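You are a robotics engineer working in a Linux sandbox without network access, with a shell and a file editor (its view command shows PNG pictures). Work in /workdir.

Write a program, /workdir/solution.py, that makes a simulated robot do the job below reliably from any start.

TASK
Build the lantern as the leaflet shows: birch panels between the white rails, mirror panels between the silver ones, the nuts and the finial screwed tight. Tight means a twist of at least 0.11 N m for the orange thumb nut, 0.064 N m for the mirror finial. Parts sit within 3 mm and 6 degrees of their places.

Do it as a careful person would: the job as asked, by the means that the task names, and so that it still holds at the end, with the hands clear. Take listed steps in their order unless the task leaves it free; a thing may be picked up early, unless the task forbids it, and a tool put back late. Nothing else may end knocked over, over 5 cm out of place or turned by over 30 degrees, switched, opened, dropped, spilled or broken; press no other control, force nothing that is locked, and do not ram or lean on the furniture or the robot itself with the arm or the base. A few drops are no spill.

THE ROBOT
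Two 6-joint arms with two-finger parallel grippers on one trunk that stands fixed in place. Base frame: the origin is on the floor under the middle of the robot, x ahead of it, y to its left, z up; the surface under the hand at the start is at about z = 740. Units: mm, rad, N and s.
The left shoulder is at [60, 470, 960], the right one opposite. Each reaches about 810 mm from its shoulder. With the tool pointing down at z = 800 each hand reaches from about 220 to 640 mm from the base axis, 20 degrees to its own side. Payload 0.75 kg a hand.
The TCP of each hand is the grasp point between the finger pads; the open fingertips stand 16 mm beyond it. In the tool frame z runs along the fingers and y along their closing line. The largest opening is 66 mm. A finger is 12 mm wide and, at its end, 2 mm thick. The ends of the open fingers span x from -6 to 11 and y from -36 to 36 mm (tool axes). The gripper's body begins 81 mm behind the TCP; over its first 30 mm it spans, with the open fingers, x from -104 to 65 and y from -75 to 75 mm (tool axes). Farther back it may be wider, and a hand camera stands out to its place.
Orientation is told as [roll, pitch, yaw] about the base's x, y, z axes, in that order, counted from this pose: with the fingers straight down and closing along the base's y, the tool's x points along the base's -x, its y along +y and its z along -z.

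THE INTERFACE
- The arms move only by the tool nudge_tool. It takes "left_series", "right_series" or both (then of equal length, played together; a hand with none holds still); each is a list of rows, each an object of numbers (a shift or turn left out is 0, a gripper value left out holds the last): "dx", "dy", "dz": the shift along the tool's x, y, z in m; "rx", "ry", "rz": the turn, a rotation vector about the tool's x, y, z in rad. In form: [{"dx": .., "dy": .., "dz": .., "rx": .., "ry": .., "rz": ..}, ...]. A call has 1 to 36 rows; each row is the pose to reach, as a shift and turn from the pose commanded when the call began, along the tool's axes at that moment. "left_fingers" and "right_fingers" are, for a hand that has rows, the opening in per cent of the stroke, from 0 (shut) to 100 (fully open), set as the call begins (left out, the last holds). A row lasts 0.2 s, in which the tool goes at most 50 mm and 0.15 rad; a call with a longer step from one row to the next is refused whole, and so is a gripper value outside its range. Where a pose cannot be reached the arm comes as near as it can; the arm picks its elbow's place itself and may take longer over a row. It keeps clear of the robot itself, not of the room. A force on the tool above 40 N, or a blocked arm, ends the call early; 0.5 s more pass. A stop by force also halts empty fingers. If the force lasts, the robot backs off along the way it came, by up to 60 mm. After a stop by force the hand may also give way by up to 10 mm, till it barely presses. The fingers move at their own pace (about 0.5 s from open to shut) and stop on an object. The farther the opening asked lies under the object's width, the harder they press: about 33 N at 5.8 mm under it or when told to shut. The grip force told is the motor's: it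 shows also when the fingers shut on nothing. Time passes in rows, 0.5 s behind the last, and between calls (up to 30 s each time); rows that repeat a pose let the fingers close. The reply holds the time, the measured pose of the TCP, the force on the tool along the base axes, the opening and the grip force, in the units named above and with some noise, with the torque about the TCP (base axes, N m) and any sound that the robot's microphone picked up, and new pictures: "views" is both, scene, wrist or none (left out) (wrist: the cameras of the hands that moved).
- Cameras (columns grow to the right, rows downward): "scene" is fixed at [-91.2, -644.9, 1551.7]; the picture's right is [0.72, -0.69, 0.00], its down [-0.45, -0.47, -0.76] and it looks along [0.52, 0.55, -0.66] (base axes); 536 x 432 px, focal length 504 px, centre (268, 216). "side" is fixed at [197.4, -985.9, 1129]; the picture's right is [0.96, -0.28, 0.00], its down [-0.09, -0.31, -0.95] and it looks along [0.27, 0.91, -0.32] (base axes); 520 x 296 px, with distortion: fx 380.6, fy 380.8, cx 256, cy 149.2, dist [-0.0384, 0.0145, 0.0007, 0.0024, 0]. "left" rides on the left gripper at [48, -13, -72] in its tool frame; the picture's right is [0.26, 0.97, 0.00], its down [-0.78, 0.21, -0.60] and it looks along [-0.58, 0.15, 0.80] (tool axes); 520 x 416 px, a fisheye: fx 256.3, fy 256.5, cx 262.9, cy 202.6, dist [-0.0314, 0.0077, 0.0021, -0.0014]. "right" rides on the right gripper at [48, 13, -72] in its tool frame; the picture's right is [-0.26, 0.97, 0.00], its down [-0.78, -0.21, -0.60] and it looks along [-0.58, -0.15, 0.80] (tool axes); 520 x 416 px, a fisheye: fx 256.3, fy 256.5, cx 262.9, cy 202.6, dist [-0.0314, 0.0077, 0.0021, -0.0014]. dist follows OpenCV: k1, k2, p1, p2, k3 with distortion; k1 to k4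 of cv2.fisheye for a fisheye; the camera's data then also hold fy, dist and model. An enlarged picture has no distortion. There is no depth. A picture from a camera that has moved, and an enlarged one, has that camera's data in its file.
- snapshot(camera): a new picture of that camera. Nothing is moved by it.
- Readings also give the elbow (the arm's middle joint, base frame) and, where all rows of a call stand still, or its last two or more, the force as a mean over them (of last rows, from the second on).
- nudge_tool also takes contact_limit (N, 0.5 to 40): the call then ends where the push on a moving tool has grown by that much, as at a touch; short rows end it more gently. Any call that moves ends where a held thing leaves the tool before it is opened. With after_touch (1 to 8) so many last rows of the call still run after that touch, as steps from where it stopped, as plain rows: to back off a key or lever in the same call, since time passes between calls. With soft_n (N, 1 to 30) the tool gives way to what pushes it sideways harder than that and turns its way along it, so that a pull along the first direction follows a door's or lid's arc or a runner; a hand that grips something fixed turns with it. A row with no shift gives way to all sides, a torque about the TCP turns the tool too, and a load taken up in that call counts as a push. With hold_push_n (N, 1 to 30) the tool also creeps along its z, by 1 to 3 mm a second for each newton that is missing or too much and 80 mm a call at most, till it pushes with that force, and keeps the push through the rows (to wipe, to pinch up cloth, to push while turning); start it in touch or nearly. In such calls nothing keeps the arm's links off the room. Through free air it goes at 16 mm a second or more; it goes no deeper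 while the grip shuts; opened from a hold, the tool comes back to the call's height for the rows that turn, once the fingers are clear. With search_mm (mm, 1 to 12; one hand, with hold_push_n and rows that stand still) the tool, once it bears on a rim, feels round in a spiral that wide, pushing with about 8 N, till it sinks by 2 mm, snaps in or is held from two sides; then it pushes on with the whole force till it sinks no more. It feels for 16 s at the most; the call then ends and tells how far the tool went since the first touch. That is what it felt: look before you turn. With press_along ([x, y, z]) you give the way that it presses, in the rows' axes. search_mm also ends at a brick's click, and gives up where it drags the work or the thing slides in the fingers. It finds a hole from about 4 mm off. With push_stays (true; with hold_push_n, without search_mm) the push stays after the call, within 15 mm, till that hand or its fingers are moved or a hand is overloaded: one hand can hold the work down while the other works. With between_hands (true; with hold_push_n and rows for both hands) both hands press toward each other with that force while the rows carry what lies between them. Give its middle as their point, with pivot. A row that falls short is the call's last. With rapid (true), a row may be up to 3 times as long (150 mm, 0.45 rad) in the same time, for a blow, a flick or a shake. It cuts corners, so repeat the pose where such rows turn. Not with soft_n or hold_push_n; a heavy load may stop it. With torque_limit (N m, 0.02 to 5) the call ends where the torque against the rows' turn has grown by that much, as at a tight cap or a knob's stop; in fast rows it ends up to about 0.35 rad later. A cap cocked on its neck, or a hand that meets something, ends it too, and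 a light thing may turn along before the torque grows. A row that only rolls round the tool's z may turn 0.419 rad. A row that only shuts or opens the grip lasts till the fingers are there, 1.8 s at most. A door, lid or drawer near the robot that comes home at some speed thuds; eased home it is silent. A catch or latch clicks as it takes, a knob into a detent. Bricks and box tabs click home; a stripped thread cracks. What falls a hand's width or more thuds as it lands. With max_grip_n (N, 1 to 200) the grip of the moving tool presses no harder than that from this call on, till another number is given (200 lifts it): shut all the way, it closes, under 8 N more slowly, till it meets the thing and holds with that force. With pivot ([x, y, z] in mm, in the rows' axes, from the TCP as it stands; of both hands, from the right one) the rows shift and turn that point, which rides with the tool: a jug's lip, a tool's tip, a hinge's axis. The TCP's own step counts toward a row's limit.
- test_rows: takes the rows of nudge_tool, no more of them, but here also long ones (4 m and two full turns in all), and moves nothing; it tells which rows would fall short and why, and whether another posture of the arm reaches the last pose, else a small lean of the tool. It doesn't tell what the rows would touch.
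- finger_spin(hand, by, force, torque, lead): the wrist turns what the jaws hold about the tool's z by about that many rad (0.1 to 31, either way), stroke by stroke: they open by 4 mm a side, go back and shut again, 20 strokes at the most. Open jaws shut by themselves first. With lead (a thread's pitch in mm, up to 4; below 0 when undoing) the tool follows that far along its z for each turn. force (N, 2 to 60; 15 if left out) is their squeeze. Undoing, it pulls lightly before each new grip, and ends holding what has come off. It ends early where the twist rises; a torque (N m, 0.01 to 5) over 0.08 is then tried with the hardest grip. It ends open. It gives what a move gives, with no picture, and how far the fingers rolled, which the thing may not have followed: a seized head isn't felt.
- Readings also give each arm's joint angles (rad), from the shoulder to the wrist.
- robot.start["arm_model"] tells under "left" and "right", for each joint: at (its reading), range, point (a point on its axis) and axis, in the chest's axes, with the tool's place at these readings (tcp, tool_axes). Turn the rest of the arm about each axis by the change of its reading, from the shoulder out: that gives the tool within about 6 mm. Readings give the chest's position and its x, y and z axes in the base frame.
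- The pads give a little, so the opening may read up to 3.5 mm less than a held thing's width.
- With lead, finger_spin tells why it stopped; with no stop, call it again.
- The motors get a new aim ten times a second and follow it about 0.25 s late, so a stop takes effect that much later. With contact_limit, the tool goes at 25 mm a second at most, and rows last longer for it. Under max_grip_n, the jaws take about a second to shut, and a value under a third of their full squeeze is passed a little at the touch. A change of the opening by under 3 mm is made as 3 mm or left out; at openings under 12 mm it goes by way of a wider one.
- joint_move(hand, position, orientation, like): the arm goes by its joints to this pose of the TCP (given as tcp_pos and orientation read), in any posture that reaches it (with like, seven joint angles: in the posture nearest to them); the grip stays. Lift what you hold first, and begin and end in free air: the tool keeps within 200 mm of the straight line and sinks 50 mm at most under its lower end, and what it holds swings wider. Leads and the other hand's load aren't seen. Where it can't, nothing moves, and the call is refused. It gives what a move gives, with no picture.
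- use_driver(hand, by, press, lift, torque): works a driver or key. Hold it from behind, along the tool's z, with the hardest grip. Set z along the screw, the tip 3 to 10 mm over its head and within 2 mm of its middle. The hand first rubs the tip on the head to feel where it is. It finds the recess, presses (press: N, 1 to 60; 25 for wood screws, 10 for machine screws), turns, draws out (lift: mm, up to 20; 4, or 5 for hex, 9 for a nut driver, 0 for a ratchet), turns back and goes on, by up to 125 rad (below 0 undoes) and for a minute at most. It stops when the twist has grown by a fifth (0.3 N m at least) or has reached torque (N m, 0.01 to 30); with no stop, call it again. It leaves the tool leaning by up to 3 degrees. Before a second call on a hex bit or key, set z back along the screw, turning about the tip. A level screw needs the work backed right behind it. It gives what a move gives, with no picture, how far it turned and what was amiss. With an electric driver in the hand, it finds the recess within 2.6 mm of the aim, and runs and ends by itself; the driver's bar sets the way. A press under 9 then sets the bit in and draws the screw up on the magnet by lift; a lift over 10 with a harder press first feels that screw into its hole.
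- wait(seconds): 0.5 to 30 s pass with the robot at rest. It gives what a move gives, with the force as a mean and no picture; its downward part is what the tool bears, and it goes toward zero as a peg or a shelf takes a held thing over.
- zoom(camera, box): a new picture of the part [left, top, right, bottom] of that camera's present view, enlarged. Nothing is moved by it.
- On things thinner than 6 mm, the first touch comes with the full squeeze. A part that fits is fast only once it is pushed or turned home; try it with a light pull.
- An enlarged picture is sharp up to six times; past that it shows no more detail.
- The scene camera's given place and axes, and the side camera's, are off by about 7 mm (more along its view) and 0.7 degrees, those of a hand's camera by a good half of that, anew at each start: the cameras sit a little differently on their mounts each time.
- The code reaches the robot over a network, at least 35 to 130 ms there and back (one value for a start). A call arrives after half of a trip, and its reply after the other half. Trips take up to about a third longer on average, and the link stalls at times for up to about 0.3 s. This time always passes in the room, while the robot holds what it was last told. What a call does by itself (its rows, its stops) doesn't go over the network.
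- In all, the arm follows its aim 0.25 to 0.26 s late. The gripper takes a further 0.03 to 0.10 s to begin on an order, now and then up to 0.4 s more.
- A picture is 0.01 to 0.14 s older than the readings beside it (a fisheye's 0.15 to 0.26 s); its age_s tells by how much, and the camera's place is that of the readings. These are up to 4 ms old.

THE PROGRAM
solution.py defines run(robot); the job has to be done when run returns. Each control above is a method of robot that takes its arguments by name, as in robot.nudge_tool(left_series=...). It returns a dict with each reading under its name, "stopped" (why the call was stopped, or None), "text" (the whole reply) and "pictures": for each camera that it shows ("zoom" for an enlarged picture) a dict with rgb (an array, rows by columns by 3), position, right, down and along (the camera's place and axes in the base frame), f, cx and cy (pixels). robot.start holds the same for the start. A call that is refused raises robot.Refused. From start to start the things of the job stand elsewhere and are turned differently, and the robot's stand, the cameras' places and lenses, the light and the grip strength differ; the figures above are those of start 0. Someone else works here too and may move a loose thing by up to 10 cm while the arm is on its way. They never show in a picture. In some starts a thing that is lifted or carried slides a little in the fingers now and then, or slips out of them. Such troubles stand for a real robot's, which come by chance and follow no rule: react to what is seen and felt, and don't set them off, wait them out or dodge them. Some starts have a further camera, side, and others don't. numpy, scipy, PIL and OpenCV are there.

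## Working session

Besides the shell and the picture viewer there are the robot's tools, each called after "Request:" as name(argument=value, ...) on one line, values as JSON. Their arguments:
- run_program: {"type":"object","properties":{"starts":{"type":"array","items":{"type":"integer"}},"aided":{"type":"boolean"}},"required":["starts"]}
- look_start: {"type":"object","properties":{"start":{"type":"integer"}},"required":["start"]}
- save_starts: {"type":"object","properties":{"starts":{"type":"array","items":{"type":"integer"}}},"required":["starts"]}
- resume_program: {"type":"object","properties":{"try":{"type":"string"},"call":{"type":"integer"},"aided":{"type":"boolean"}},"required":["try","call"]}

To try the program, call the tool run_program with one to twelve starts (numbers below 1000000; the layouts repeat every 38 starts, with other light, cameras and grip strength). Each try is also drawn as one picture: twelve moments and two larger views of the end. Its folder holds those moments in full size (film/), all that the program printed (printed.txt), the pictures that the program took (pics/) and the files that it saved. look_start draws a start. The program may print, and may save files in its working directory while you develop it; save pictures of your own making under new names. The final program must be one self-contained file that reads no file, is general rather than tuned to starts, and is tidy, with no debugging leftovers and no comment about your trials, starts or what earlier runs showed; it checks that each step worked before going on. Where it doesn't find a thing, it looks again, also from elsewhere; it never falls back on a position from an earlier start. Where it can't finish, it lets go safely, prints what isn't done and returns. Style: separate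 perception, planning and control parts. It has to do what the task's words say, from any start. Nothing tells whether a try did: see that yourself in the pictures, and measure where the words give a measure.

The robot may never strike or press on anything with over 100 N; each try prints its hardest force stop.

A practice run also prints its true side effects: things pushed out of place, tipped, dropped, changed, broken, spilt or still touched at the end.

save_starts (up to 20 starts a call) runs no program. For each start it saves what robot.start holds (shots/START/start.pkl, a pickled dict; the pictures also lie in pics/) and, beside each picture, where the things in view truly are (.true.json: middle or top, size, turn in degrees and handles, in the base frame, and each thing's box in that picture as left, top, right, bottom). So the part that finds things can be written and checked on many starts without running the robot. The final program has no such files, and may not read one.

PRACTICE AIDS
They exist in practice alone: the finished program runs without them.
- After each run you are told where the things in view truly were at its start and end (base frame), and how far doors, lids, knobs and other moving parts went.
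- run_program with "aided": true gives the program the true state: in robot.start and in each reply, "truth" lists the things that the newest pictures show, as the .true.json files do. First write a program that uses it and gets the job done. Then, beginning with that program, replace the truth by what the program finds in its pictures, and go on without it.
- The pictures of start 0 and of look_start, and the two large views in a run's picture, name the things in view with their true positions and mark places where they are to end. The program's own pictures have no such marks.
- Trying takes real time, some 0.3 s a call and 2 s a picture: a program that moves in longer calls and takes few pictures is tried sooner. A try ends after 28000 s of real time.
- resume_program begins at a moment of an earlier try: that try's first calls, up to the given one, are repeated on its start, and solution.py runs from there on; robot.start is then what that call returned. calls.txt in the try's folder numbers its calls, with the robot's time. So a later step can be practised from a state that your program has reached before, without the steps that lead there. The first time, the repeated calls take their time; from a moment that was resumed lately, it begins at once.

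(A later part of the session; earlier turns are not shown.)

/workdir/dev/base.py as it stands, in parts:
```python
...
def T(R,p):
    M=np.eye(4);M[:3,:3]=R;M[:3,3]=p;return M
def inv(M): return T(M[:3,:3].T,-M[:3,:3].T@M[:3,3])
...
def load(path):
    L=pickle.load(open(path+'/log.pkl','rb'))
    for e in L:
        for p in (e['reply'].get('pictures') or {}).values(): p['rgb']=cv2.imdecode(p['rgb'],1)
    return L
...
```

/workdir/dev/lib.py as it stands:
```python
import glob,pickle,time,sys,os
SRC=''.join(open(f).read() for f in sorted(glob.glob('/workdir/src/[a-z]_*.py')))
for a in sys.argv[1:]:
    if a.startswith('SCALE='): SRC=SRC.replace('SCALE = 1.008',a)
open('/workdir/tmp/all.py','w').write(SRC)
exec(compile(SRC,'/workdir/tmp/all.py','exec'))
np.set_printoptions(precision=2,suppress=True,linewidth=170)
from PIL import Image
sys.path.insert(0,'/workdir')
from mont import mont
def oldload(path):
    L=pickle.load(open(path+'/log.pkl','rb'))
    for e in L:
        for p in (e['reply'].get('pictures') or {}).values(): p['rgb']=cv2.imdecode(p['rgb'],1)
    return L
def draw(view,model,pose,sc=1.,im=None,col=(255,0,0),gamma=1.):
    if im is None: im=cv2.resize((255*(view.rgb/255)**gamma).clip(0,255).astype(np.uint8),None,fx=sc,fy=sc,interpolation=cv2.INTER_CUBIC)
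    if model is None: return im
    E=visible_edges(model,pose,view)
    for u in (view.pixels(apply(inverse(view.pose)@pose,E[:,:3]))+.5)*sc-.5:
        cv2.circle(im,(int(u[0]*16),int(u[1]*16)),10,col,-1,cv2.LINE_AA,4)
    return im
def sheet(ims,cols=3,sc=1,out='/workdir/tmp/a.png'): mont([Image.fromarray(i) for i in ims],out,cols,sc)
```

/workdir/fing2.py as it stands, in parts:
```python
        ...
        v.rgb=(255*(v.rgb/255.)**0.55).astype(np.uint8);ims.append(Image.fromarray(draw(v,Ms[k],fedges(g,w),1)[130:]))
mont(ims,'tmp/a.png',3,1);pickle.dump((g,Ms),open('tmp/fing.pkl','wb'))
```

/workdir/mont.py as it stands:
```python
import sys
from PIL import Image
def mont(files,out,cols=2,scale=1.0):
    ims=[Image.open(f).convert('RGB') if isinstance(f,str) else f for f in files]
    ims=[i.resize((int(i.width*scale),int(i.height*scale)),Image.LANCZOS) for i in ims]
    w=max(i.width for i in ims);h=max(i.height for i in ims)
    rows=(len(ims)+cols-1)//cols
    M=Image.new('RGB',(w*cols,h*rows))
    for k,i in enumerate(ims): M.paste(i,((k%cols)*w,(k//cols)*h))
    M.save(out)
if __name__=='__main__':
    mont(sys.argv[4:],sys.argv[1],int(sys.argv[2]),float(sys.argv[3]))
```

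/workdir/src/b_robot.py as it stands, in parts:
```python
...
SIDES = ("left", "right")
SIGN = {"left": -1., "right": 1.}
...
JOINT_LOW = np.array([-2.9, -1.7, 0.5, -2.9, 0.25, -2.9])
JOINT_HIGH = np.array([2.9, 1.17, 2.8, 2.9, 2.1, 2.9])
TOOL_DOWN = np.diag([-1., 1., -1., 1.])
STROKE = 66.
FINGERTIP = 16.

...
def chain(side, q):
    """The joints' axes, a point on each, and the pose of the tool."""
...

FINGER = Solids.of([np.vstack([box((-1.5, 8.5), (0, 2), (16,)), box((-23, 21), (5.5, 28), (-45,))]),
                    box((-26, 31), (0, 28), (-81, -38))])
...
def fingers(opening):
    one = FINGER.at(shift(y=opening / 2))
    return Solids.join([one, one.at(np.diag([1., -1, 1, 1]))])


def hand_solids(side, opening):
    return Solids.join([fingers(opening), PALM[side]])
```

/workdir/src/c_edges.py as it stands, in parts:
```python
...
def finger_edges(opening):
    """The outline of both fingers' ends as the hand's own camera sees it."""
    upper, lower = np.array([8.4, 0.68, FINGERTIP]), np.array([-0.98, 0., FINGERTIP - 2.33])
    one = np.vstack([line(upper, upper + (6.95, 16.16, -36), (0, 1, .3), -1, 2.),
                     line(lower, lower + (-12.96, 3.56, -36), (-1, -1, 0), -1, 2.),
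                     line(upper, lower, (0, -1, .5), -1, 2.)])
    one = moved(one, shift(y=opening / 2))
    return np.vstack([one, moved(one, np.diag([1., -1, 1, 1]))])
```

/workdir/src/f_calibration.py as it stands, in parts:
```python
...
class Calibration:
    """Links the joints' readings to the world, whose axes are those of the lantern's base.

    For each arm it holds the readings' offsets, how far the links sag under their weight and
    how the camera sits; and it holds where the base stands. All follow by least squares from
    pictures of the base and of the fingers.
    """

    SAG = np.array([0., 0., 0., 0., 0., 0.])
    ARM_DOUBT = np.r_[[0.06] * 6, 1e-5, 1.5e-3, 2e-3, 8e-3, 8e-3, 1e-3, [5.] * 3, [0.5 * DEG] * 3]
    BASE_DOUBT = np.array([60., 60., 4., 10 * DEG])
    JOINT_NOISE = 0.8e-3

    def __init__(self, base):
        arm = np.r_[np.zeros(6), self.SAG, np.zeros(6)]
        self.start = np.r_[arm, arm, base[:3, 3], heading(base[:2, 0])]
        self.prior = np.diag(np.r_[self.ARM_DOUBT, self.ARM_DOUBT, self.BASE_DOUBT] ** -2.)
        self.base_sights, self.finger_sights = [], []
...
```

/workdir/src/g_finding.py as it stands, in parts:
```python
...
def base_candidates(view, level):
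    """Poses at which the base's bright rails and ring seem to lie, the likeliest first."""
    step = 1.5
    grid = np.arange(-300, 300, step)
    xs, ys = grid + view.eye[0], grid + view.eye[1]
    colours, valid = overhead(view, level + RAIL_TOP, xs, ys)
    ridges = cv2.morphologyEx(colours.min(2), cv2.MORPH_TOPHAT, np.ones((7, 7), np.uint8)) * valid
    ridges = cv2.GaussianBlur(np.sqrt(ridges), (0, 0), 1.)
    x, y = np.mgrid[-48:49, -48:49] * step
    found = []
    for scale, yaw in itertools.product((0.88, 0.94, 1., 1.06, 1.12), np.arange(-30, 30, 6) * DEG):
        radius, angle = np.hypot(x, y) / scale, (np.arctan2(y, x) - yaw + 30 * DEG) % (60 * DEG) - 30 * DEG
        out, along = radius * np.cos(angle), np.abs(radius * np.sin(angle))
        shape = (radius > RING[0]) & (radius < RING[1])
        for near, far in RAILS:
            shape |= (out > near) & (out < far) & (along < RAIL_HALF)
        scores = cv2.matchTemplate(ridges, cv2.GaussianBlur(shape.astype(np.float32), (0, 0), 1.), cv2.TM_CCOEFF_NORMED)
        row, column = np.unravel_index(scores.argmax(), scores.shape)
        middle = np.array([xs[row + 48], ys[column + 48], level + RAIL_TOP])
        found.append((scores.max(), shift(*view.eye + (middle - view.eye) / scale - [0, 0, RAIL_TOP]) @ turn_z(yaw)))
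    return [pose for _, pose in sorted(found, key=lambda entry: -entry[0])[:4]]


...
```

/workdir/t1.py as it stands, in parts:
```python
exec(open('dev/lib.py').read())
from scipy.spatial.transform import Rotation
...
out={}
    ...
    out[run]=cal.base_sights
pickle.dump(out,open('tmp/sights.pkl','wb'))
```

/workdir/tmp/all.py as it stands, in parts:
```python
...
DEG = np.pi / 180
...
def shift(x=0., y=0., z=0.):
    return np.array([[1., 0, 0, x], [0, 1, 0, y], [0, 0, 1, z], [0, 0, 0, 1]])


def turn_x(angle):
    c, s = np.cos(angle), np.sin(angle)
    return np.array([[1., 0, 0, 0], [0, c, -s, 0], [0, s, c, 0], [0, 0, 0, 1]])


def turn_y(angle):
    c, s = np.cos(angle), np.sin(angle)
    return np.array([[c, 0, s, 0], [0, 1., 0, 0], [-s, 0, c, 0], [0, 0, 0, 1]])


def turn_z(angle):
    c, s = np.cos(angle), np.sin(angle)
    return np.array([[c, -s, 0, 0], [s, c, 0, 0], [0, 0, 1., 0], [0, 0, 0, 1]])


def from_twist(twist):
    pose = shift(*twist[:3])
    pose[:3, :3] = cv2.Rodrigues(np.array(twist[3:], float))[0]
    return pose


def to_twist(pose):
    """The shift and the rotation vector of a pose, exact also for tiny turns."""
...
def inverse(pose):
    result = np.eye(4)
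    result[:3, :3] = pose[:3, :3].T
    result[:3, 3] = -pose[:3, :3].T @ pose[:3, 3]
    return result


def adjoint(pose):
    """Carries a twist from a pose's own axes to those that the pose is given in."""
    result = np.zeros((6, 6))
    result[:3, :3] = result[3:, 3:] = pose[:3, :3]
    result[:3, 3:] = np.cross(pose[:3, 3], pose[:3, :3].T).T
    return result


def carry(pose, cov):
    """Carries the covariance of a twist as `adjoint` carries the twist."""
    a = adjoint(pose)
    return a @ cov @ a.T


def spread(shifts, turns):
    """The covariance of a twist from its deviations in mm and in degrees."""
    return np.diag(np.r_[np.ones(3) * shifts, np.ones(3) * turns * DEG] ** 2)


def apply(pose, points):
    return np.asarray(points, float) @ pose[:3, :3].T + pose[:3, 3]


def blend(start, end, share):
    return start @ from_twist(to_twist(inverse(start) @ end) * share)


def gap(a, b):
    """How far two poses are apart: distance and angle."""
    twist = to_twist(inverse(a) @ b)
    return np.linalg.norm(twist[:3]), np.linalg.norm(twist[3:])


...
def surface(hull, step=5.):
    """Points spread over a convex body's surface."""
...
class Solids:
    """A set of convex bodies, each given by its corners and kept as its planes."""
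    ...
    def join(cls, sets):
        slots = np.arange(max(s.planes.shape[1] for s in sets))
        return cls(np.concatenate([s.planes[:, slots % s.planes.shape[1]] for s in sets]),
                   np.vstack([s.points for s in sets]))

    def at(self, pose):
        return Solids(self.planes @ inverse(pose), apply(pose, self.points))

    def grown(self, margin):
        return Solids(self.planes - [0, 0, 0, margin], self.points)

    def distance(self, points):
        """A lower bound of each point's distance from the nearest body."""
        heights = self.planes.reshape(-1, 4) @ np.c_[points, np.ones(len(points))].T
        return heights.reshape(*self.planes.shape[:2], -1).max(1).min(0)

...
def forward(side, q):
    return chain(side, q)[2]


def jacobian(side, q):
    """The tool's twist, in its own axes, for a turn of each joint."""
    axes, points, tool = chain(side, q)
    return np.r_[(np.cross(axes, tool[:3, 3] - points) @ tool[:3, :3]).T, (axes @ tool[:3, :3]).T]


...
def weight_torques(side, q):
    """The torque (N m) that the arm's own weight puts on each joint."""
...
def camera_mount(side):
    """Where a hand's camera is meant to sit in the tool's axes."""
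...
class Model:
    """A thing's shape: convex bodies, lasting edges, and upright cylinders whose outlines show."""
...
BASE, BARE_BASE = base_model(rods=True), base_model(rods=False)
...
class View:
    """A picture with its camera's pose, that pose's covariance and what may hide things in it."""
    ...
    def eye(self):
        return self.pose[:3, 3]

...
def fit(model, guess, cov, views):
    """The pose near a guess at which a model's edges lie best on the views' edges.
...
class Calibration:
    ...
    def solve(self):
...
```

View /workdir/tmp/a.png

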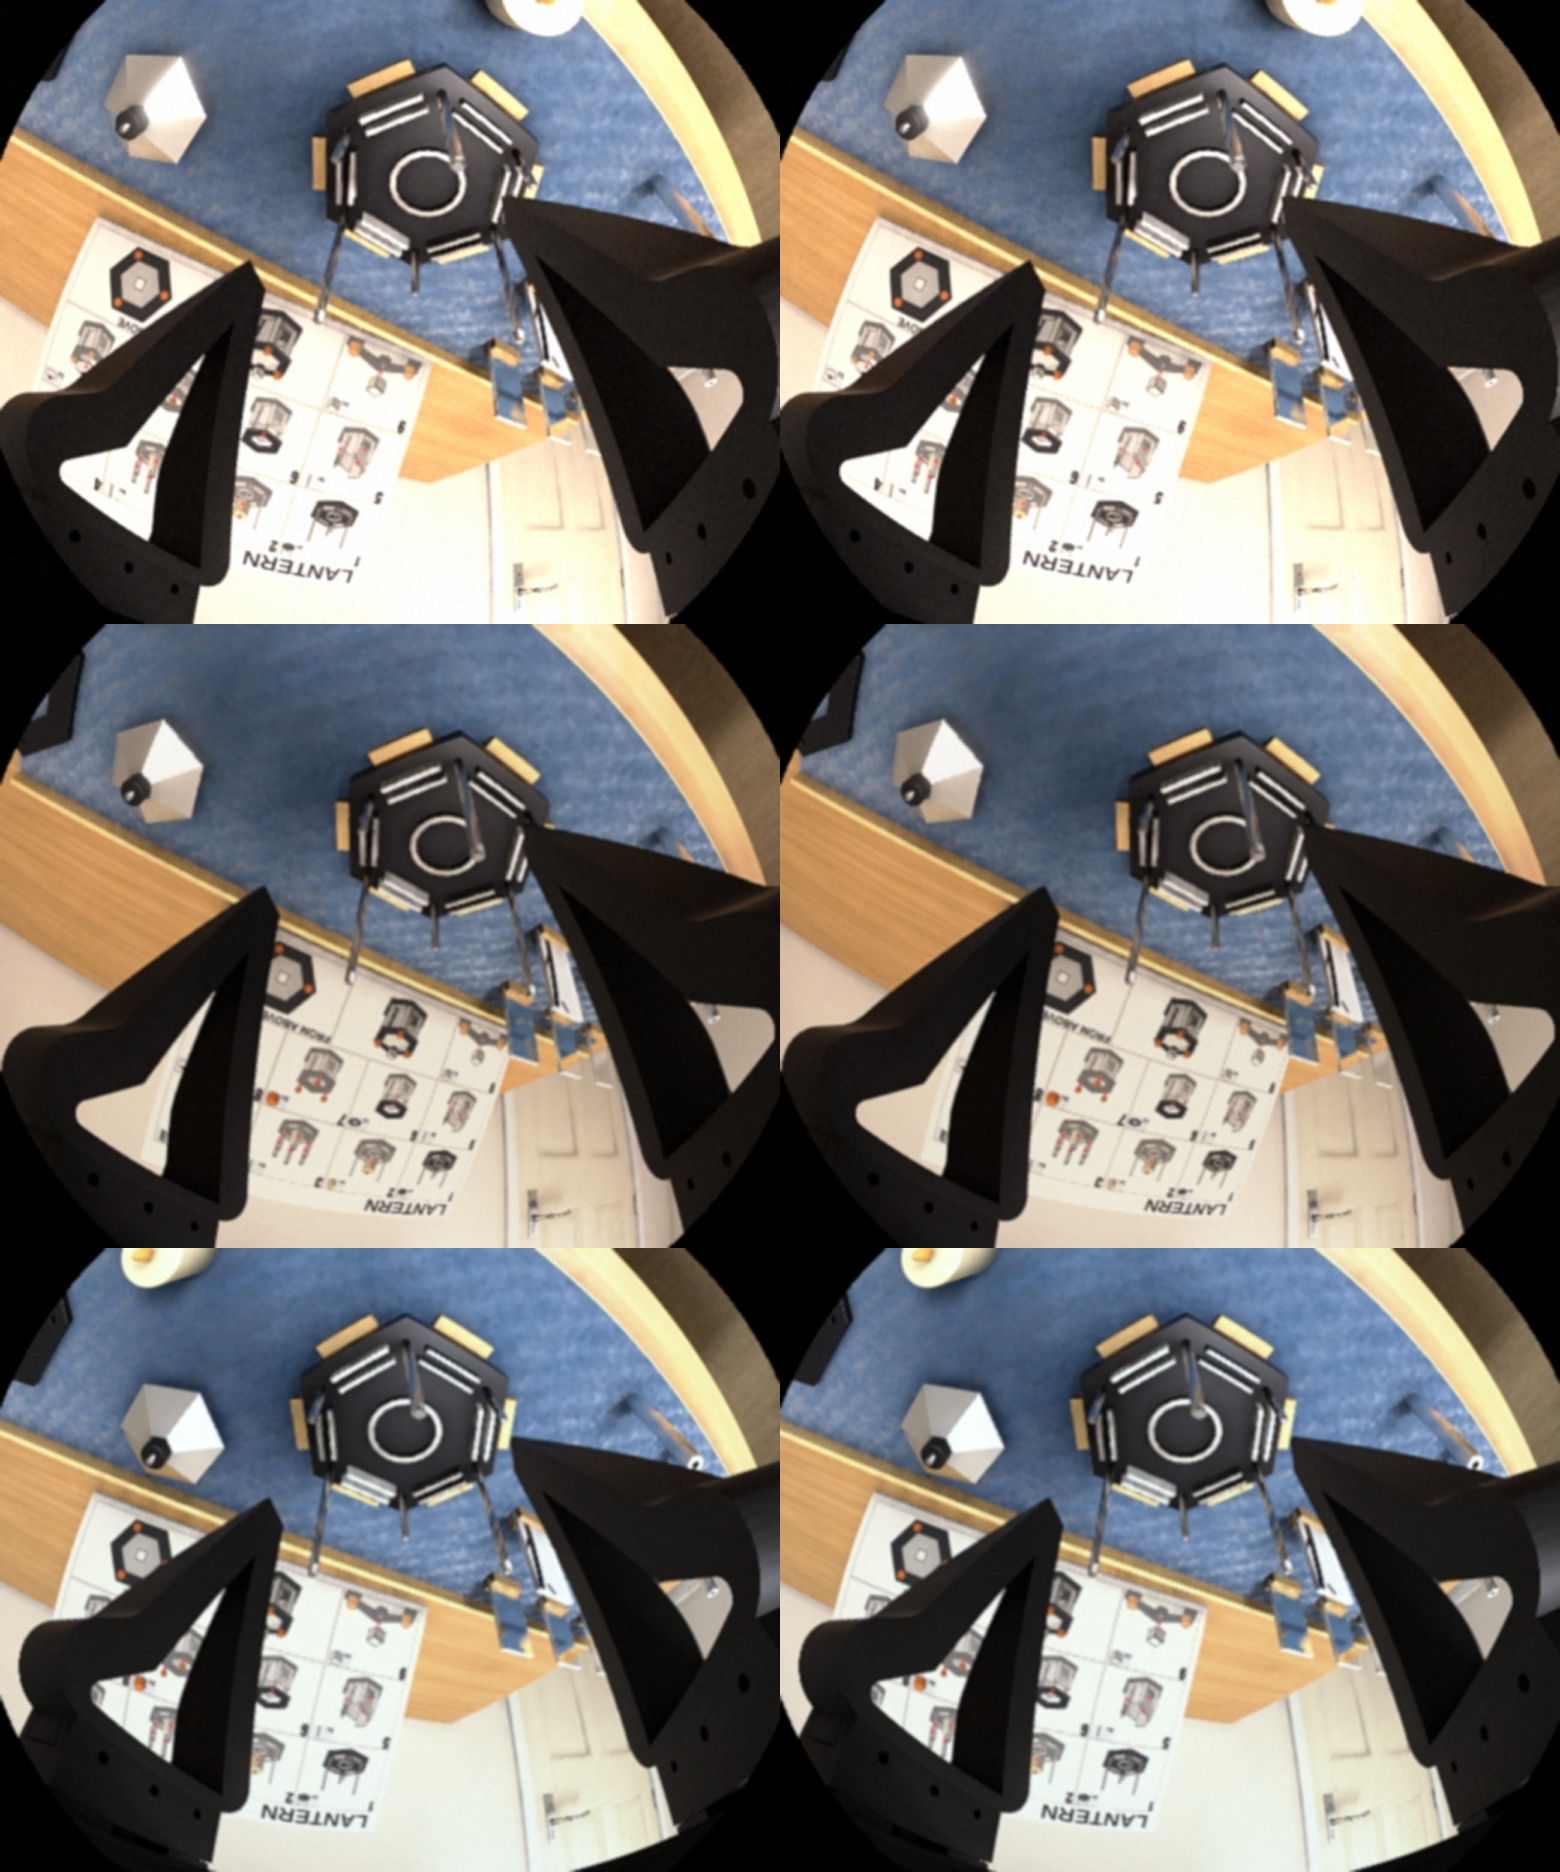

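```bash
cd /workdir; python3 - <<'E'
s=open('src/g_finding.py').read()
s=s.replace('''    x, y = np.mgrid[-48:49, -48:49] * step
''','''    mean, square = (cv2.blur(image, (97, 97))[48:-48, 48:-48] for image in (ridges, ridges ** 2))
    contrast = np.sqrt(np.maximum(square - mean ** 2, 0) + 1)
    x, y = np.mgrid[-48:49, -48:49] * step
''')
s=s.replace('''        scores = cv2.matchTemplate(ridges, cv2.GaussianBlur(shape.astype(np.float32), (0, 0), 1.), cv2.TM_CCOEFF_NORMED)
''','''        shape = cv2.GaussianBlur(shape.astype(np.float32), (0, 0), 1.)
        scores = cv2.matchTemplate(ridges, shape / shape.std(), cv2.TM_CCOEFF) / contrast
''')
open('src/g_finding.py','w').write(s)
E
python3 t1.py
```

```text
runs/005_start0 right [422.93 -13.36 755.75   0.05   0.08   0.01]
  0.90 351 [-0.04  0.03  5.83] [ 5.35 -0.41 -0.09] [-0.02  0.03  0.05] [0.07 0.01 0.01]
  0.93 387 [-1.16  3.04 -0.52] [ 0.09 -0.12  0.01] [0.03 0.01 0.05] [-0.01 -0.03 -0.01]
  0.94 366 [ 1.16 -5.48  0.97] [-0.3  -0.06 -0.05] [-0.08 -0.18  0.11] [0.01 0.03 0.01]
  0.97 337 [-0.14 -0.67  0.7 ] [ 0.01  0.14 -0.08] [ 0.1  -0.11  0.45] [ 0.06  0.02 -0.03]
  0.95 278 [-0.27 -0.57 -0.33] [-0.05  0.06 -0.  ] [-0.08 -0.09 -0.14] [-0.01  0.06  0.01]
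  0.97 257 [-0.49 -1.24  0.36] [-0.1   0.02 -0.18] [-0.05 -0.47  0.19] [-0.01 -0.04 -0.06]
  0.86 313 [0.54 1.13 0.81] [-0.02 -0.09  0.07] [0.2  0.66 0.24] [ 0.04 -0.03  0.05]
runs/005_start0 left [-7.01 11.57 -3.23  0.01  0.01 -0.05]
  0.83 348 [-7.03 11.53 -3.29] [ 0.78  0.46 -2.74] [-0.02 -0.01 -0.01] [-0.01  0.06 -0.03]
  0.84 378 [ 1.16  3.79 -0.27] [ 0.06 -0.09 -0.07] [-0.02 -0.    0.13] [-0.01 -0.02 -0.03]
  0.85 396 [ 0.99 -0.28 -0.31] [-0.27  0.26  0.  ] [ 0.1  -0.07 -0.15] [-0.08  0.08  0.02]
  0.91 290 [-0.25 -1.12  0.25] [-0.24 -0.09  0.04] [-0.08 -0.12  0.05] [-0.12 -0.05  0.01]
  0.90 289 [-0.48  0.86 -0.28] [ 0.06  0.14 -0.09] [-0.13  0.2  -0.03] [ 0.    0.1  -0.07]
  0.93 282 [ 0.06 -0.39  0.23] [-0.06  0.04  0.02] [ 0.01 -0.14  0.13] [-0.01  0.02 -0.01]
  0.86 321 [ 0.06 -0.44  1.66] [-0.17  0.14  0.01] [ 0.1  -0.14  0.49] [-0.05  0.06  0.  ]
[442.51 -19.75 751.55   0.     0.     1.05] [  5.97   8.79  -5.97 -22.01  -2.79  65.9 ] [ 27.76   9.    -4.1  -99.63  -5.8   45.6 ] [ 1.69 -0.63 -2.52] [ 3.93 -1.1   3.96] [ 0.   -0.71 -0.12 -0.52  2.46 -0.  ] [ 0.   -0.17 -0.26 -0.19 -0.8  -0.  ]
[array([17.38, 22.12, 25.74]), array([ 73.03, 100.41, 140.08])]
(np.False_, array([127.34,   5.29])) [1, 3, 5] 2.569447651
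runs/005_start5 right [523.46  48.65 758.83   0.08   0.07  -0.02]
  0.86 320 [-0.12  0.08  9.05] [ 5.8  -2.01 -0.12] [-0.04  0.06  0.09] [ 0.09 -0.    0.02]
  0.90 355 [2.16 1.75 0.11] [ 0.46 -0.25  0.09] [-0.    0.02 -0.08] [ 0.06 -0.03  0.01]
  0.86 381 [-2.19 -2.68 -0.18] [-0.37  0.17 -0.14] [-0.29 -0.3  -0.05] [-0.05  0.07 -0.04]
  0.96 361 [-0.23  0.2   0.02] [0.18 0.03 0.02] [-0.03  0.03  0.06] [0.11 0.01 0.  ]
  0.83 386 [-0.75  0.63 -0.28] [0.03 0.23 0.1 ] [-0.23  0.11 -0.05] [-0.01  0.08 -0.01]
  0.86 300 [-0.06 -0.5   0.27] [ 0.   -0.01 -0.05] [-0.   -0.21  0.16] [ 0.01 -0.01 -0.01]
  0.84 326 [-0.75  0.26 -0.02] [ 0.05 -0.   -0.03] [-0.1   0.07  0.12] [ 0.03  0.01 -0.03]
runs/005_start5 left [ 2.6  15.14  1.57  0.03  0.02 -0.01]
  0.89 371 [ 2.6  15.16  1.59] [ 1.69  1.17 -0.67] [-0.01  0.01  0.01] [ 0.01  0.04 -0.02]
  0.87 378 [1.92 0.37 0.01] [-0.16  0.1  -0.06] [-0.02 -0.05  0.09] [-0.03  0.02 -0.02]
  0.95 393 [-1.32  1.47 -1.16] [-0.38  0.18 -0.04] [-0.23  0.12 -0.42] [-0.13  0.07 -0.03]
  0.98 280 [-1.58  0.08  0.39] [-0.08  0.14 -0.11] [-0.62 -0.05  0.28] [-0.09  0.08 -0.07]
  0.97 285 [-0.98  0.22 -0.35] [-0.06  0.15 -0.23] [-0.24  0.06 -0.16] [-0.05  0.08 -0.11]
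  0.94 288 [-0.48  0.41  0.25] [ 0.04  0.06 -0.11] [-0.18  0.12  0.19] [-0.01  0.04 -0.04]
  0.94 328 [1.41 0.4  0.71] [-0.14  0.05  0.06] [ 0.79 -0.17  0.19] [-0.06 -0.01  0.03]
[541.53  29.24 748.87   0.     0.     1.04] [ 18.76  16.34 -12.01 -31.83 -16.37  30.39] [  24.98   14.41   -8.98 -103.54   16.98   -5.87] [-0.57 -1.28  3.95] [-0.68 -2.12  5.85] [ 0.   -0.8   0.02 -0.01  0.37 -0.  ] [ 0.   -0.47 -0.26 -1.16 -2.6  -0.  ]
[array([15.56, 17.94, 21.18]), array([ 66.58,  90.9 , 128.85])]
(np.False_, array([143.7 ,  -5.15])) [1, 3, 5] 2.803193597
runs/005_start3 right [430.38 150.15 749.29   0.03   0.04   0.06]
  0.94 318 [ 0.06 -0.02 -0.77] [ 3.11 -0.45 -0.07] [ 0.01  0.01 -0.  ] [ 0.03 -0.01  0.01]
  0.93 331 [ -2.01 -10.21  -1.27] [-0.67 -0.24 -0.26] [-0.01 -0.24 -0.47] [-0.06 -0.1  -0.06]
  0.89 367 [3.91 2.02 1.61] [-0.27 -0.44  0.01] [0.32 0.31 0.34] [-0.08 -0.08  0.02]
  0.95 387 [-1.43 -1.42 -0.17] [-0.17  0.09 -0.1 ] [-0.13 -0.16  0.1 ] [ 0.    0.02 -0.02]
  0.88 389 [1.87 1.41 1.06] [-0.11 -0.33  0.33] [0.47 0.19 0.29] [-0.03 -0.11  0.01]
  0.90 363 [-0.53 -0.97  0.23] [-0.06  0.05 -0.11] [-0.22 -0.39  0.21] [-0.02 -0.   -0.06]
  0.84 318 [0.6  0.11 0.99] [-0.04 -0.1   0.02] [0.18 0.11 0.48] [-0.02 -0.05  0.02]
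runs/005_start3 left [-11.11   8.24  11.56  -0.     0.05   0.05]
  0.87 354 [-11.11   8.26  11.6 ] [-0.01  2.6   3.09] [-0.    0.02  0.03] [0.02 0.01 0.  ]
  0.90 383 [ 9.51 -3.68  0.64] [-0.39 -0.34  0.12] [ 0.07 -0.1   0.15] [-0.02 -0.03  0.02]
  0.92 385 [-1.58  2.31 -0.97] [-0.35  0.14  0.01] [-0.07  0.21 -0.32] [-0.1   0.01  0.01]
  0.97 292 [-0.71  0.27  0.27] [ 0.06  0.06 -0.05] [-0.14 -0.02  0.2 ] [-0.01  0.   -0.02]
  0.98 234 [-1.95  1.7  -1.13] [ 0.13  0.17 -0.17] [-0.22  0.33 -0.27] [-0.01  0.06 -0.02]
  0.98 256 [ 0.09 -0.36  0.26] [-0.04  0.01  0.06] [ 0.03 -0.16  0.17] [ 0.   -0.    0.03]
  0.93 357 [ 0.45 -0.76  1.53] [-0.22  0.07  0.02] [ 0.33 -0.25  0.41] [-0.07  0.01  0.01]
[440.62 135.23 749.6    0.     0.     1.06] [  9.57  17.08 -13.58 -41.71  26.11 -32.4 ] [ 21.02  17.99 -15.87 -62.16  11.32  60.24] [ 1.19  0.02 11.66] [-2.61 -0.76 -8.57] [ 0.   -1.16 -0.23 -3.44  2.62  0.  ] [ 0.   -0.53 -0.08  2.84 -1.49 -0.  ]
[array([17.21, 19.84, 23.22]), array([ 79.37,  92.66, 143.42])]
(np.False_, array([113.98,   4.83])) [1, 3, 5] 3.0943156709999995
runs/005_start14 right [485.05 -69.41 746.84   0.     0.04  -0.02]
  0.90 383 [ 0.02 -0.   -3.19] [ 2.1   0.9  -0.01] [-0.01  0.01  0.02] [0.02 0.01 0.  ]
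  0.95 396 [1.5  2.39 0.38] [ 0.09 -0.19  0.09] [0.06 0.02 0.09] [-0.01 -0.03  0.02]
  0.93 376 [-2.52 -0.32 -0.52] [-0.05  0.21  0.02] [-0.23 -0.11  0.04] [-0.02  0.06  0.02]
  0.98 342 [ 1.74 -0.79  1.18] [ 0.05 -0.01 -0.01] [ 0.35 -0.12  0.59] [ 0.05 -0.02 -0.  ]
  0.97 250 [0.42 0.4  0.48] [-0.01  0.03  0.15] [0.12 0.02 0.2 ] [-0.03  0.05  0.06]
  0.96 285 [-0.37 -1.56  0.85] [-0.13  0.03 -0.04] [ 0.   -0.54  0.48] [-0.02 -0.04  0.01]
  0.85 347 [-0.62  1.5  -0.12] [-0.09 -0.08  0.09] [-0.03  0.68  0.11] [ 0.   -0.02  0.06]
runs/005_start14 left [-16.57  15.82   0.33   0.04   0.06  -0.01]
  0.84 337 [-16.6   15.84   0.39] [ 2.12  3.5  -0.81] [-0.03  0.04  0.06] [ 0.03  0.08 -0.03]
  0.81 393 [ 4.77  5.9  -1.52] [ 0.32 -0.5   0.11] [0.08 0.06 0.02] [ 0.04 -0.06  0.02]
  0.83 385 [ 0.31  0.86 -0.94] [-0.05 -0.11  0.04] [ 0.07  0.09 -0.43] [-0.04 -0.04  0.01]
  0.96 313 [-1.64 -0.23  0.29] [ 0.    0.16 -0.1 ] [-0.4  -0.01  0.07] [-0.    0.02 -0.04]
  0.80 320 [ 0.47 -0.12 -0.14] [-0.01 -0.02 -0.  ] [ 0.15 -0.02 -0.14] [-0.02 -0.01 -0.01]
  0.91 378 [ 0.13 -1.05  1.78] [-0.2   0.    0.03] [ 0.08 -0.53  1.23] [-0.07 -0.03  0.03]
  0.90 345 [ 0.16 -0.47  1.04] [-0.09  0.08  0.02] [ 0.18 -0.18  0.29] [-0.03  0.04  0.01]
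[494.52 -64.67 750.82   0.     0.     1.05] [ 20.63  16.07 -14.82 -67.99  -5.96  30.15] [  9.81  -3.28   2.13 -23.64 -24.47 -10.7 ] [ 4.04 -0.9  -0.03] [0.52 1.15 0.28] [ 0.   -0.81  0.05 -0.05  1.72  0.  ] [ 0.    0.23  0.19  1.82 -1.95 -0.  ]
[array([20.66, 26.67, 32.51]), array([ 79.76,  95.11, 142.73])]
(np.False_, array([135.63,  -0.36])) [1, 3, 5] 2.9076940849999993
```

```bash
cd /workdir; cat > t3.py <<'E'
exec(open('dev/lib.py').read())
from scipy.optimize import least_squares
S=pickle.load(open('tmp/sights.pkl','rb'));g,Ms=pickle.load(open('tmp/fing.pkl','rb'))
O={'runs/005_start0':(0,0),'runs/005_start5':(100,50),'runs/005_start3':(0,150),'runs/005_start14':(50,-50)}
runs=list(S)
pre=[]
for r in runs:
    for side,q,cam,H in S[r]:
        J=adjoint(inverse(camera_mount(side)))@jacobian(side,q);N=J@J.T*.0008**2+spread(.1,.03)
        pre.append((runs.index(r),side,q,weight_torques(side,q),cam,np.linalg.cholesky(np.linalg.solve(np.eye(6)+H@N,H)+1e-9*np.eye(6)).T))
def res(x,mode,rep=False):
    sc,sag,gauge,b=x[0],x[1:7]*1e-3,x[7:13]*[1,1,1,DEG,DEG,DEG],x[13:17];r=[];raw=[]
    for i,side,q,tq,cam,W in pre:
        y=x[17+i*27:17+(i+1)*27];a=y[3:15] if side=='left' else y[15:]
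        B=shift(440+b[0]+O[runs[i]][0]+y[0],-15+b[1]+O[runs[i]][1]+y[1],750+b[2])@turn_z((60+b[3]+y[2])*DEG)
        c=cam.copy();c[:3,3]=(c[:3,3]-[0,0,14])*(1+sc/100)+[0,0,14]
        C=forward(side,q+a[:6]*1e-3+sag*tq)@camera_mount(side)@from_twist(a[6:]*[1,1,1,DEG,DEG,DEG]);e=to_twist(inverse(C)@B@c);r.append(W@e)
    for i,run in enumerate(runs):
        y=x[17+i*27:17+(i+1)*27];r.append(y[:3]/[mode,mode,mode/2])
        for side,a in (('left',y[3:15]),('right',y[15:])):
            mount=camera_mount(side)@from_twist(a[6:]*[1,1,1,DEG,DEG,DEG]);e=to_twist(from_twist(gauge)@inverse(Ms[run,side])@inverse(mount))
            r.append(e/[.2,.2,.2,.15*DEG,.15*DEG,.15*DEG]);r.append(a/np.r_[[60]*6,5,5,5,.5,.5,.5]);raw.append(e/[1,1,1,DEG,DEG,DEG])
    r.append(x[1:7]/[.01,5,5,20,20,.01])
    if rep: return np.array(raw),np.array(r[:len(pre)])
    return np.concatenate(r)
for mode in (5,.05):
    s=least_squares(res,np.zeros(17+27*4),args=(mode,),x_scale='jac');x=s.x;sd=np.sqrt(np.diag(np.linalg.inv(s.jac.T@s.jac)))
    print('cost',2*s.cost,len(s.fun)-len(x));print('scale',x[0],sd[0],'sag',x[1:7],sd[1:7]);print('gauge',x[7:13],sd[7:13],'base',x[13:17],sd[13:17])
    print([x[17+i*27:20+i*27] for i in range(4)]);print(res(x,mode,True)[0].std(0))
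E
time python3 t3.py
```

```text
cost 129.92969049315377 373
scale -0.22191124725043157 0.31510835556323996 sag [-0.   -0.91  0.31 -0.16 -0.65 -0.  ] [0.01 0.47 3.15 4.7  7.58 0.01]
gauge [-0.63  0.04  3.3  -0.02 -0.18 -0.16] [0.27 0.14 1.07 0.07 0.07 0.18] base [ 2.58 -1.72  0.34  0.29] [2.66 2.57 1.78 1.25]
[array([ 0.59, -1.33,  0.13]), array([-1.39, -3.9 , -0.49]), array([-2.44,  2.1 ,  0.17]), array([3.24, 3.13, 0.19])]
[0.12 0.07 0.02 0.09 0.05 0.02]
cost 168.13820427047565 373
scale -0.0492671574693641 0.2960048111163249 sag [ 0.   -0.81  1.46  0.14 -0.32 -0.  ] [0.01 0.47 3.11 4.62 7.56 0.01]
gauge [-0.51  0.06  3.38 -0.02 -0.18 -0.16] [0.26 0.14 1.04 0.07 0.07 0.18] base [ 2.36 -2.4   0.21  0.28] [0.87 0.52 1.71 0.08]
[array([ 0.  , -0.  ,  0.01]), array([-0.  , -0.01, -0.01]), array([-0.,  0.,  0.]), array([0.  , 0.01, 0.  ])]
[0.13 0.07 0.01 0.09 0.06 0.02]
real	0m55.535s
user	0m57.992s
sys	0m0.117s
```

```bash
cd /workdir/src
sed -i 's/^FINGERTIP = 16\./FINGERTIP = 18.5/; s/box((-1.5, 8.5), (0, 2), (16,)), box((-23, 21), (5.5, 28), (-45,))/box((-2, 8), (0, 2), (FINGERTIP,)), box((-23.5, 20.5), (5.5, 28), (-43,))/' b_robot.py
sed -i 's/np.array(\[8.4, 0.68, FINGERTIP\]), np.array(\[-0.98, 0., FINGERTIP - 2.33\])/np.array([7.8, 0.68, FINGERTIP]), np.array([-1.58, 0., FINGERTIP - 2.33])/' c_edges.py
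sed -i 's/SAG = np.array(\[0., 0., 0., 0., 0., 0.\])/SAG = np.array([0., -0.8e-3, 0., 0., 0., 0.])/; s/1e-5, 1.5e-3, 2e-3, 8e-3, 8e-3, 1e-3, \[5.\] \* 3/1e-5, 1e-3, 1.5e-3, 4e-3, 4e-3, 1e-5, [5.] * 3/' f_calibration.py
cat >> g_finding.py <<'E'


def find_mount(side, pictures):
    """How a hand's camera sits, from the open fingers' outline in several of its pictures."""
    still = dict(pictures[0], rgb=np.mean([picture["rgb"] for picture in pictures], axis=0))
    view = View(still, camera_mount(side), np.zeros((6, 6)))
    outline = Model([], [finger_edges(STROKE)])
    fits = [fit(outline, shift(z=depth), spread((4, 3, 3), 0.5), [view]) for depth in (-9, -3, 3, 9)]
    best = fit(outline, max(fits, key=lambda result: result.match).pose, spread(1.5, 0.5), [view])
    if best.match < 0.6:
        return None
    mount = inverse(best.pose) @ view.pose
    return mount, adjoint(mount).T @ best.information @ adjoint(mount)
E
cat > h_world.py <<'E'


# ======================================================================
# Planning: what stands where, and free ways through it
# ======================================================================

class Trouble(Exception):
    """A step didn't work."""


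class Thing:
    def __init__(self, kind, pose, placed=False):
        self.kind, self.pose, self.placed = kind, pose, placed

    @property
    def skin(self):
        return apply(self.pose, self.kind.skin)

    @property
    def solids(self):
        return self.kind.solids.at(self.pose)


Load = namedtuple("Load", "thing in_hand")
Hand = namedtuple("Hand", "side q opening load")
HAND_SKIN = {side: np.vstack([surface(hull, 12.) for hull in np.split(hand_solids(side, STROKE).points, 8)])
             for side in SIDES}


class World:
    """The things on the table, and how much room they and the other arm leave a hand."""

    LEAFLET_FOOT, LEAFLET_LEAN = 205., 0.3
    ARM_RADIUS = 40.

    def __init__(self, calibration):
        self.calibration = calibration
        self.things = [Thing(BASE, np.eye(4), placed=True)]

    def solids(self, without=()):
        return Solids.join([thing.solids for thing in self.things if thing not in without])

    def arm_points(self, hand):
        """Points on a hand and what it holds, and points along the middle of its arm."""
        tool = self.calibration.tool(hand.side, hand.q)
        joints = apply(self.calibration.root, chain(hand.side, hand.q)[1])
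        skin = [apply(tool, HAND_SKIN[hand.side])]
        if hand.load:
            skin.append(apply(tool @ hand.load.in_hand, hand.load.thing.kind.skin))
        return np.vstack(skin), np.vstack([np.linspace(joints[1], joints[2], 8), np.linspace(joints[2], joints[3], 10)])

    def room(self, side, other=None, without=()):
        return Room(self, side, other, without)


class Room:
    """Tells for one hand how far it, and what it holds, would be from everything else."""

    FAR = 30.
    OTHER_ARM_MARGIN = 20.

    def __init__(self, world, side, other, without):
        self.world, self.side, self.calibration = world, side, world.calibration
        self.points = np.vstack([thing.skin for thing in world.things if thing not in without])
        self.other = None if other is None else world.arm_points(other)
        self.ahead = self.calibration.root[:3, 0]

    def readings(self, tool):
        """The joints' readings for a pose of the tool; None unless they are well within range."""
        q = self.calibration.readings(self.side, tool)
        return q if q is not None and (q > JOINT_LOW).all() and (q < JOINT_HIGH).all() else None

    def _distance(self, solids, points):
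        low, high = solids.points.min(0) - self.FAR, solids.points.max(0) + self.FAR
        points = points[((points > low) & (points < high)).all(1)]
        return solids.distance(points).min() if len(points) else self.FAR

    def clearance(self, tool, opening, load=None, floor=0.):
        """The least gap round the hand at a pose; `floor` is added to its gap over the mat."""
        solids = hand_solids(self.side, opening)
        if load:
            solids = Solids.join([solids, load.thing.kind.solids.at(load.in_hand)])
        solids = solids.at(tool)
        behind = solids.points @ self.ahead - World.LEAFLET_LEAN * solids.points[:, 2]
        gaps = [self.FAR, solids.points[:, 2].min() + floor, World.LEAFLET_FOOT - behind.max(),
                self._distance(solids, self.points)]
        if self.other is not None:
            skin, links = self.other
            gaps.append(solids.distance(links).min() - World.ARM_RADIUS - self.OTHER_ARM_MARGIN)
            gaps.append(self._distance(solids.grown(self.OTHER_ARM_MARGIN / 2), skin))
        return min(gaps)

    def route(self, start, end, opening, load=None, margin=18.):
        """A way in joint space between two postures, lifted at the shoulder where it has to be."""
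        def gap_at(q):
            return self.clearance(self.calibration.tool(self.side, q), opening, load)

        def free(a, b, gap_a, gap_b):
            size = np.abs(b - a) @ [650, 650, 500, 230, 230, 110]
            done = 0.
            while done < size:
                room = gap_at(a + (b - a) * done / size)
                if room < min(margin, gap_a - 2 + 0.1 * done, gap_b - 2 + 0.1 * (size - done)):
                    return False
                done += max(12., 1.3 * room)
            return True

        gaps = gap_at(start), gap_at(end)
        lifts = (0., 0.12, 0.25, 0.4, 0.6)
        for up_start, up_end in sorted(itertools.product(lifts, lifts), key=sum):
            a, b = start - [0, up_start, 0, 0, 0, 0], end - [0, up_end, 0, 0, 0, 0]
            gap_a, gap_b = (margin + 2 if up_start else gaps[0]), (margin + 2 if up_end else gaps[1])
            if free(a, b, gap_a, gap_b) and free(start, a, gaps[0], gap_a) and free(b, end, gap_b, gaps[1]):
                return [a, b, end]
        return None


def camera_aimed(side, target, distance, orientation):
    """The tool's pose at which the camera has a target well clear of the fingers."""
    ray = np.array([-0.29, -0.12 * SIGN[side], 0.95])
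    return shift(*target) @ orientation @ shift(*-(camera_mount(side)[:3, 3] + distance * ray))
E
cat > k_control.py <<'E'


# ======================================================================
# Control: the arms
# ======================================================================

class Link:
    """Passes calls on to the robot and keeps the newest readings."""

    def __init__(self, robot):
        self.robot, self.reply = robot, robot.start

    def call(self, name, **arguments):
        reply = getattr(self.robot, name)(**arguments)
        if "left_tcp_pos" in reply:
            self.reply = reply
        return reply

    def pose(self, side):
        roll, pitch, yaw = self.reply[side + "_orientation"]
        return shift(*self.reply[side + "_tcp_pos"]) @ turn_z(yaw) @ turn_y(pitch) @ turn_x(roll) @ TOOL_DOWN

    def joints(self, side):
        """The joints' readings, refined by the reading of the tool's pose."""
        q = np.delete(self.reply[side + "_joint angles"], 2)
        weights = 1 / np.r_[[0.17] * 3, [0.8e-3] * 3]
        slopes = jacobian(side, q) * weights[:, None]
        miss = to_twist(inverse(forward(side, q)) @ self.pose(side)) * weights
        return q + np.linalg.solve(slopes.T @ slopes + np.eye(6) / 0.6e-3 ** 2, slopes.T @ miss)


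class Play:
    """How far each joint rests from its command: it sags, and friction holds it back.

    `bearing` is 1 or -1 for a joint that is being dragged one way or the other. What the rough
    model misses is learnt on the way, by a small Kalman filter for each joint.
    """

    SAG = np.array([0, 3.0, 2.2, 6., 6., 6.]) * 1e-3
    FRICTION = np.array([2.8, 3., 9., 4., 4., 5.]) * 1e-3
    FRICTION_UNDER_LOAD = np.array([0, 1.7, 0, 0, 0, 0]) * 1e-3
    TAKE_UP = 1.2e-3

    def __init__(self, side):
        self.side, self.bearing = side, np.zeros(6)
        self.learnt = np.zeros((6, 2))
        self.cov = np.tile(np.diag([3e-3, 2e-3]) ** 2, (6, 1, 1))

    def lag(self, q):
        torques = weight_torques(self.side, q)
        friction = self.FRICTION + self.FRICTION_UNDER_LOAD * np.abs(torques) + self.learnt[:, 1]
        return self.SAG * torques + self.learnt[:, 0] - self.bearing * friction

    def command(self, previous, q):
        """The command that takes the joints on from one posture to the next."""
        self.bearing = np.clip(self.bearing + (q - previous) / self.TAKE_UP, -1, 1)
        self.doubt(np.abs(q - previous).max() * 4e-5)
        return q - self.lag(q)

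    def doubt(self, variance):
        self.cov += np.diag([1., 0.15]) * variance * (self.cov[:, :1, :1] < 3e-3 ** 2 + 10 * variance)

    def learn(self, miss, noise):
        for joint in np.flatnonzero(np.abs(self.bearing) == 1):
            slope, cov = np.array([1., -self.bearing[joint]]), self.cov[joint]
            gain = cov @ slope / (slope @ cov @ slope + noise ** 2)
            self.learnt[joint] += gain * miss[joint]
            self.cov[joint] = cov - np.outer(gain, slope @ cov)


class Drive:
    """Moves one arm so that its joints' readings follow a path."""

    ROW_TIME = 0.2

    def __init__(self, link, side):
        self.link, self.side, self.play = link, side, Play(side)
        self.goal = self.q
        self.aim = link.pose(side)

    @property
    def q(self):
        return self.link.joints(self.side)

    @property
    def opening(self):
        return self.link.reply[self.side + "_gripper_width"]

    def restart(self, q):
        """Commands a posture outright, so that the command is known again. For free air."""
        self.play.bearing[:] = 0
        self.goal, self.aim = q, forward(self.side, q - self.play.lag(q))
        r = self.aim @ TOOL_DOWN
        orientation = [np.arctan2(r[2, 1], r[2, 2]), -np.arcsin(r[2, 0]), np.arctan2(r[1, 0], r[0, 0])]
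        self.link.call("joint_move", hand=self.side, position=self.aim[:3, 3].tolist(),
                       orientation=[float(angle) for angle in orientation], like=np.insert(q, 2, 0).tolist())

    def timed(self, path, speed):
        """One posture a row along a path, gently gaining and losing speed."""
        path = np.array([self.goal] + list(path))
        path = np.vstack([path[:1]] + [np.linspace(a, b, 2 + int(np.abs(b - a).max() / 0.08))[1:]
                                       for a, b in zip(path, path[1:])])
        tools = [forward(self.side, q) for q in path]
        steps = np.c_[[gap(a, b) for a, b in zip(tools, tools[1:])], np.abs(np.diff(path, axis=0)).max(1)]
        limits = np.array([speed, min(0.68, speed / 120), min(1.1, speed / 50)]) * self.ROW_TIME
        rows = np.r_[0, np.cumsum((steps / limits).max(1) + 1e-9)]
        for count in itertools.count(max(1, int(rows[-1]))):
            middles = np.arange(count) + 0.5
            paces = np.minimum(1, np.minimum(middles / 1.5, (count - middles) / 2))
            if paces.sum() >= rows[-1]:
                marks = np.cumsum(paces) / paces.sum() * rows[-1]
                return list(np.array([np.interp(marks, rows, column) for column in path.T]).T)

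    def send(self, postures, opening=None, **options):
        """Plays one posture a row. Returns the last reply; after a stop the rest is left out."""
        aims = [self.aim]
        for q in postures:
            aim = forward(self.side, self.play.command(self.goal, q))
            parts = int(max(np.array(gap(aims[-1], aim)) / [49, 0.147])) + 1
            aims += [blend(aims[-1], aim, part / parts) for part in range(1, parts + 1)]
            self.goal = q
        if opening is not None:
            options[self.side + "_fingers"] = float(np.clip(100 * opening / STROKE, 0, 100))
        aims.pop(0)
        while aims:
            twists = [to_twist(inverse(self.aim) @ aim) for aim in aims[:36]]
            twists = list(itertools.takewhile(lambda twist: np.linalg.norm(twist[3:]) < 2.9, twists))
            rows = [dict(zip(("dx", "dy", "dz", "rx", "ry", "rz"), (twist / [1e3, 1e3, 1e3, 1, 1, 1]).tolist()))
                    for twist in twists]
            reply = self.link.call("nudge_tool", **{self.side + "_series": rows}, **options)
            self.aim, aims = aims[len(rows) - 1], aims[len(rows):]
            if reply["stopped"]:
                self.resume()
                break
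        return reply

    def resume(self):
        """Takes up the count after the robot has moved or stopped by itself."""
        self.play.bearing[:] = 0
        self.play.doubt(5e-3 ** 2)
        self.goal = self.q
        self.aim = forward(self.side, self.goal - self.play.lag(self.goal))

    def follow(self, path, speed=220., rest=0, free=True, **options):
        """Follows a path of postures, and rests for some rows. In `free` air it learns the play."""
        postures = self.timed(path, speed)
        reply = self.send(postures + postures[-1:] * rest, **options)
        if free and not reply["stopped"]:
            self.play.learn(self.q - self.goal, 0.4e-3 if speed <= 40 else 4e-3)
        return reply
E
python3 - <<'E'
exec(open('/workdir/dev/lib.py').read())
print([len(p) for p in HAND_SKIN.values()],len(BASE.skin),len(BASE.lasting))
exec(open('/workdir/t1.py').read().split("out={}")[0].split('\n',1)[1])
g,Ms=pickle.load(open('/workdir/tmp/fing.pkl','rb'))
for run in ('runs/005_start0','runs/005_start5','runs/005_start3','runs/005_start14'):
    L=oldload('/workdir/'+run)
    for side in SIDES:
        P=[e['reply']['pictures'][side] for e in L[1:40] if side in (e['reply'].get('pictures') or {})]
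        t=time.time();m=find_mount(side,P);e=to_twist(shift(-.6,0,2.5)@inverse(Ms[run,side])@inverse(m[0]));print(e[:3],e[3:]/DEG,np.sqrt(np.diag(carry(m[0],np.linalg.inv(m[1]))))/[1,1,1,DEG,DEG,DEG],time.time()-t)
E
```

```text
[1016, 1007] 3395 396
[ 0.1  -0.02 -0.27] [0.27 0.09 0.14] [0.1  0.14 0.27 0.39 0.3  0.27] 0.14132189750671387
[ 0.16 -0.02 -0.36] [ 0.06 -0.04  0.01] [0.09 0.11 0.25 0.34 0.27 0.21] 0.141510009765625
[ 0.16 -0.07 -0.41] [0.09 0.06 0.01] [0.09 0.13 0.24 0.36 0.28 0.23] 0.133392333984375
[ 0.22 -0.02 -0.5 ] [-0.06  0.01 -0.  ] [0.09 0.13 0.23 0.35 0.26 0.23] 0.12031054496765137
[ 0.09 -0.06 -0.25] [ 0.07  0.03 -0.02] [0.07 0.12 0.21 0.33 0.26 0.19] 0.08986568450927734
[ 0.19 -0.1  -0.35] [-0.02 -0.05 -0.05] [0.11 0.14 0.29 0.41 0.32 0.29] 0.10117745399475098
[ 0.03 -0.01 -0.12] [0.25 0.03 0.1 ] [0.09 0.14 0.25 0.38 0.29 0.26] 0.13090085983276367
[ 0.12 -0.05 -0.23] [ 0.07  0.03 -0.01] [0.09 0.12 0.26 0.36 0.29 0.22] 0.11609363555908203
```

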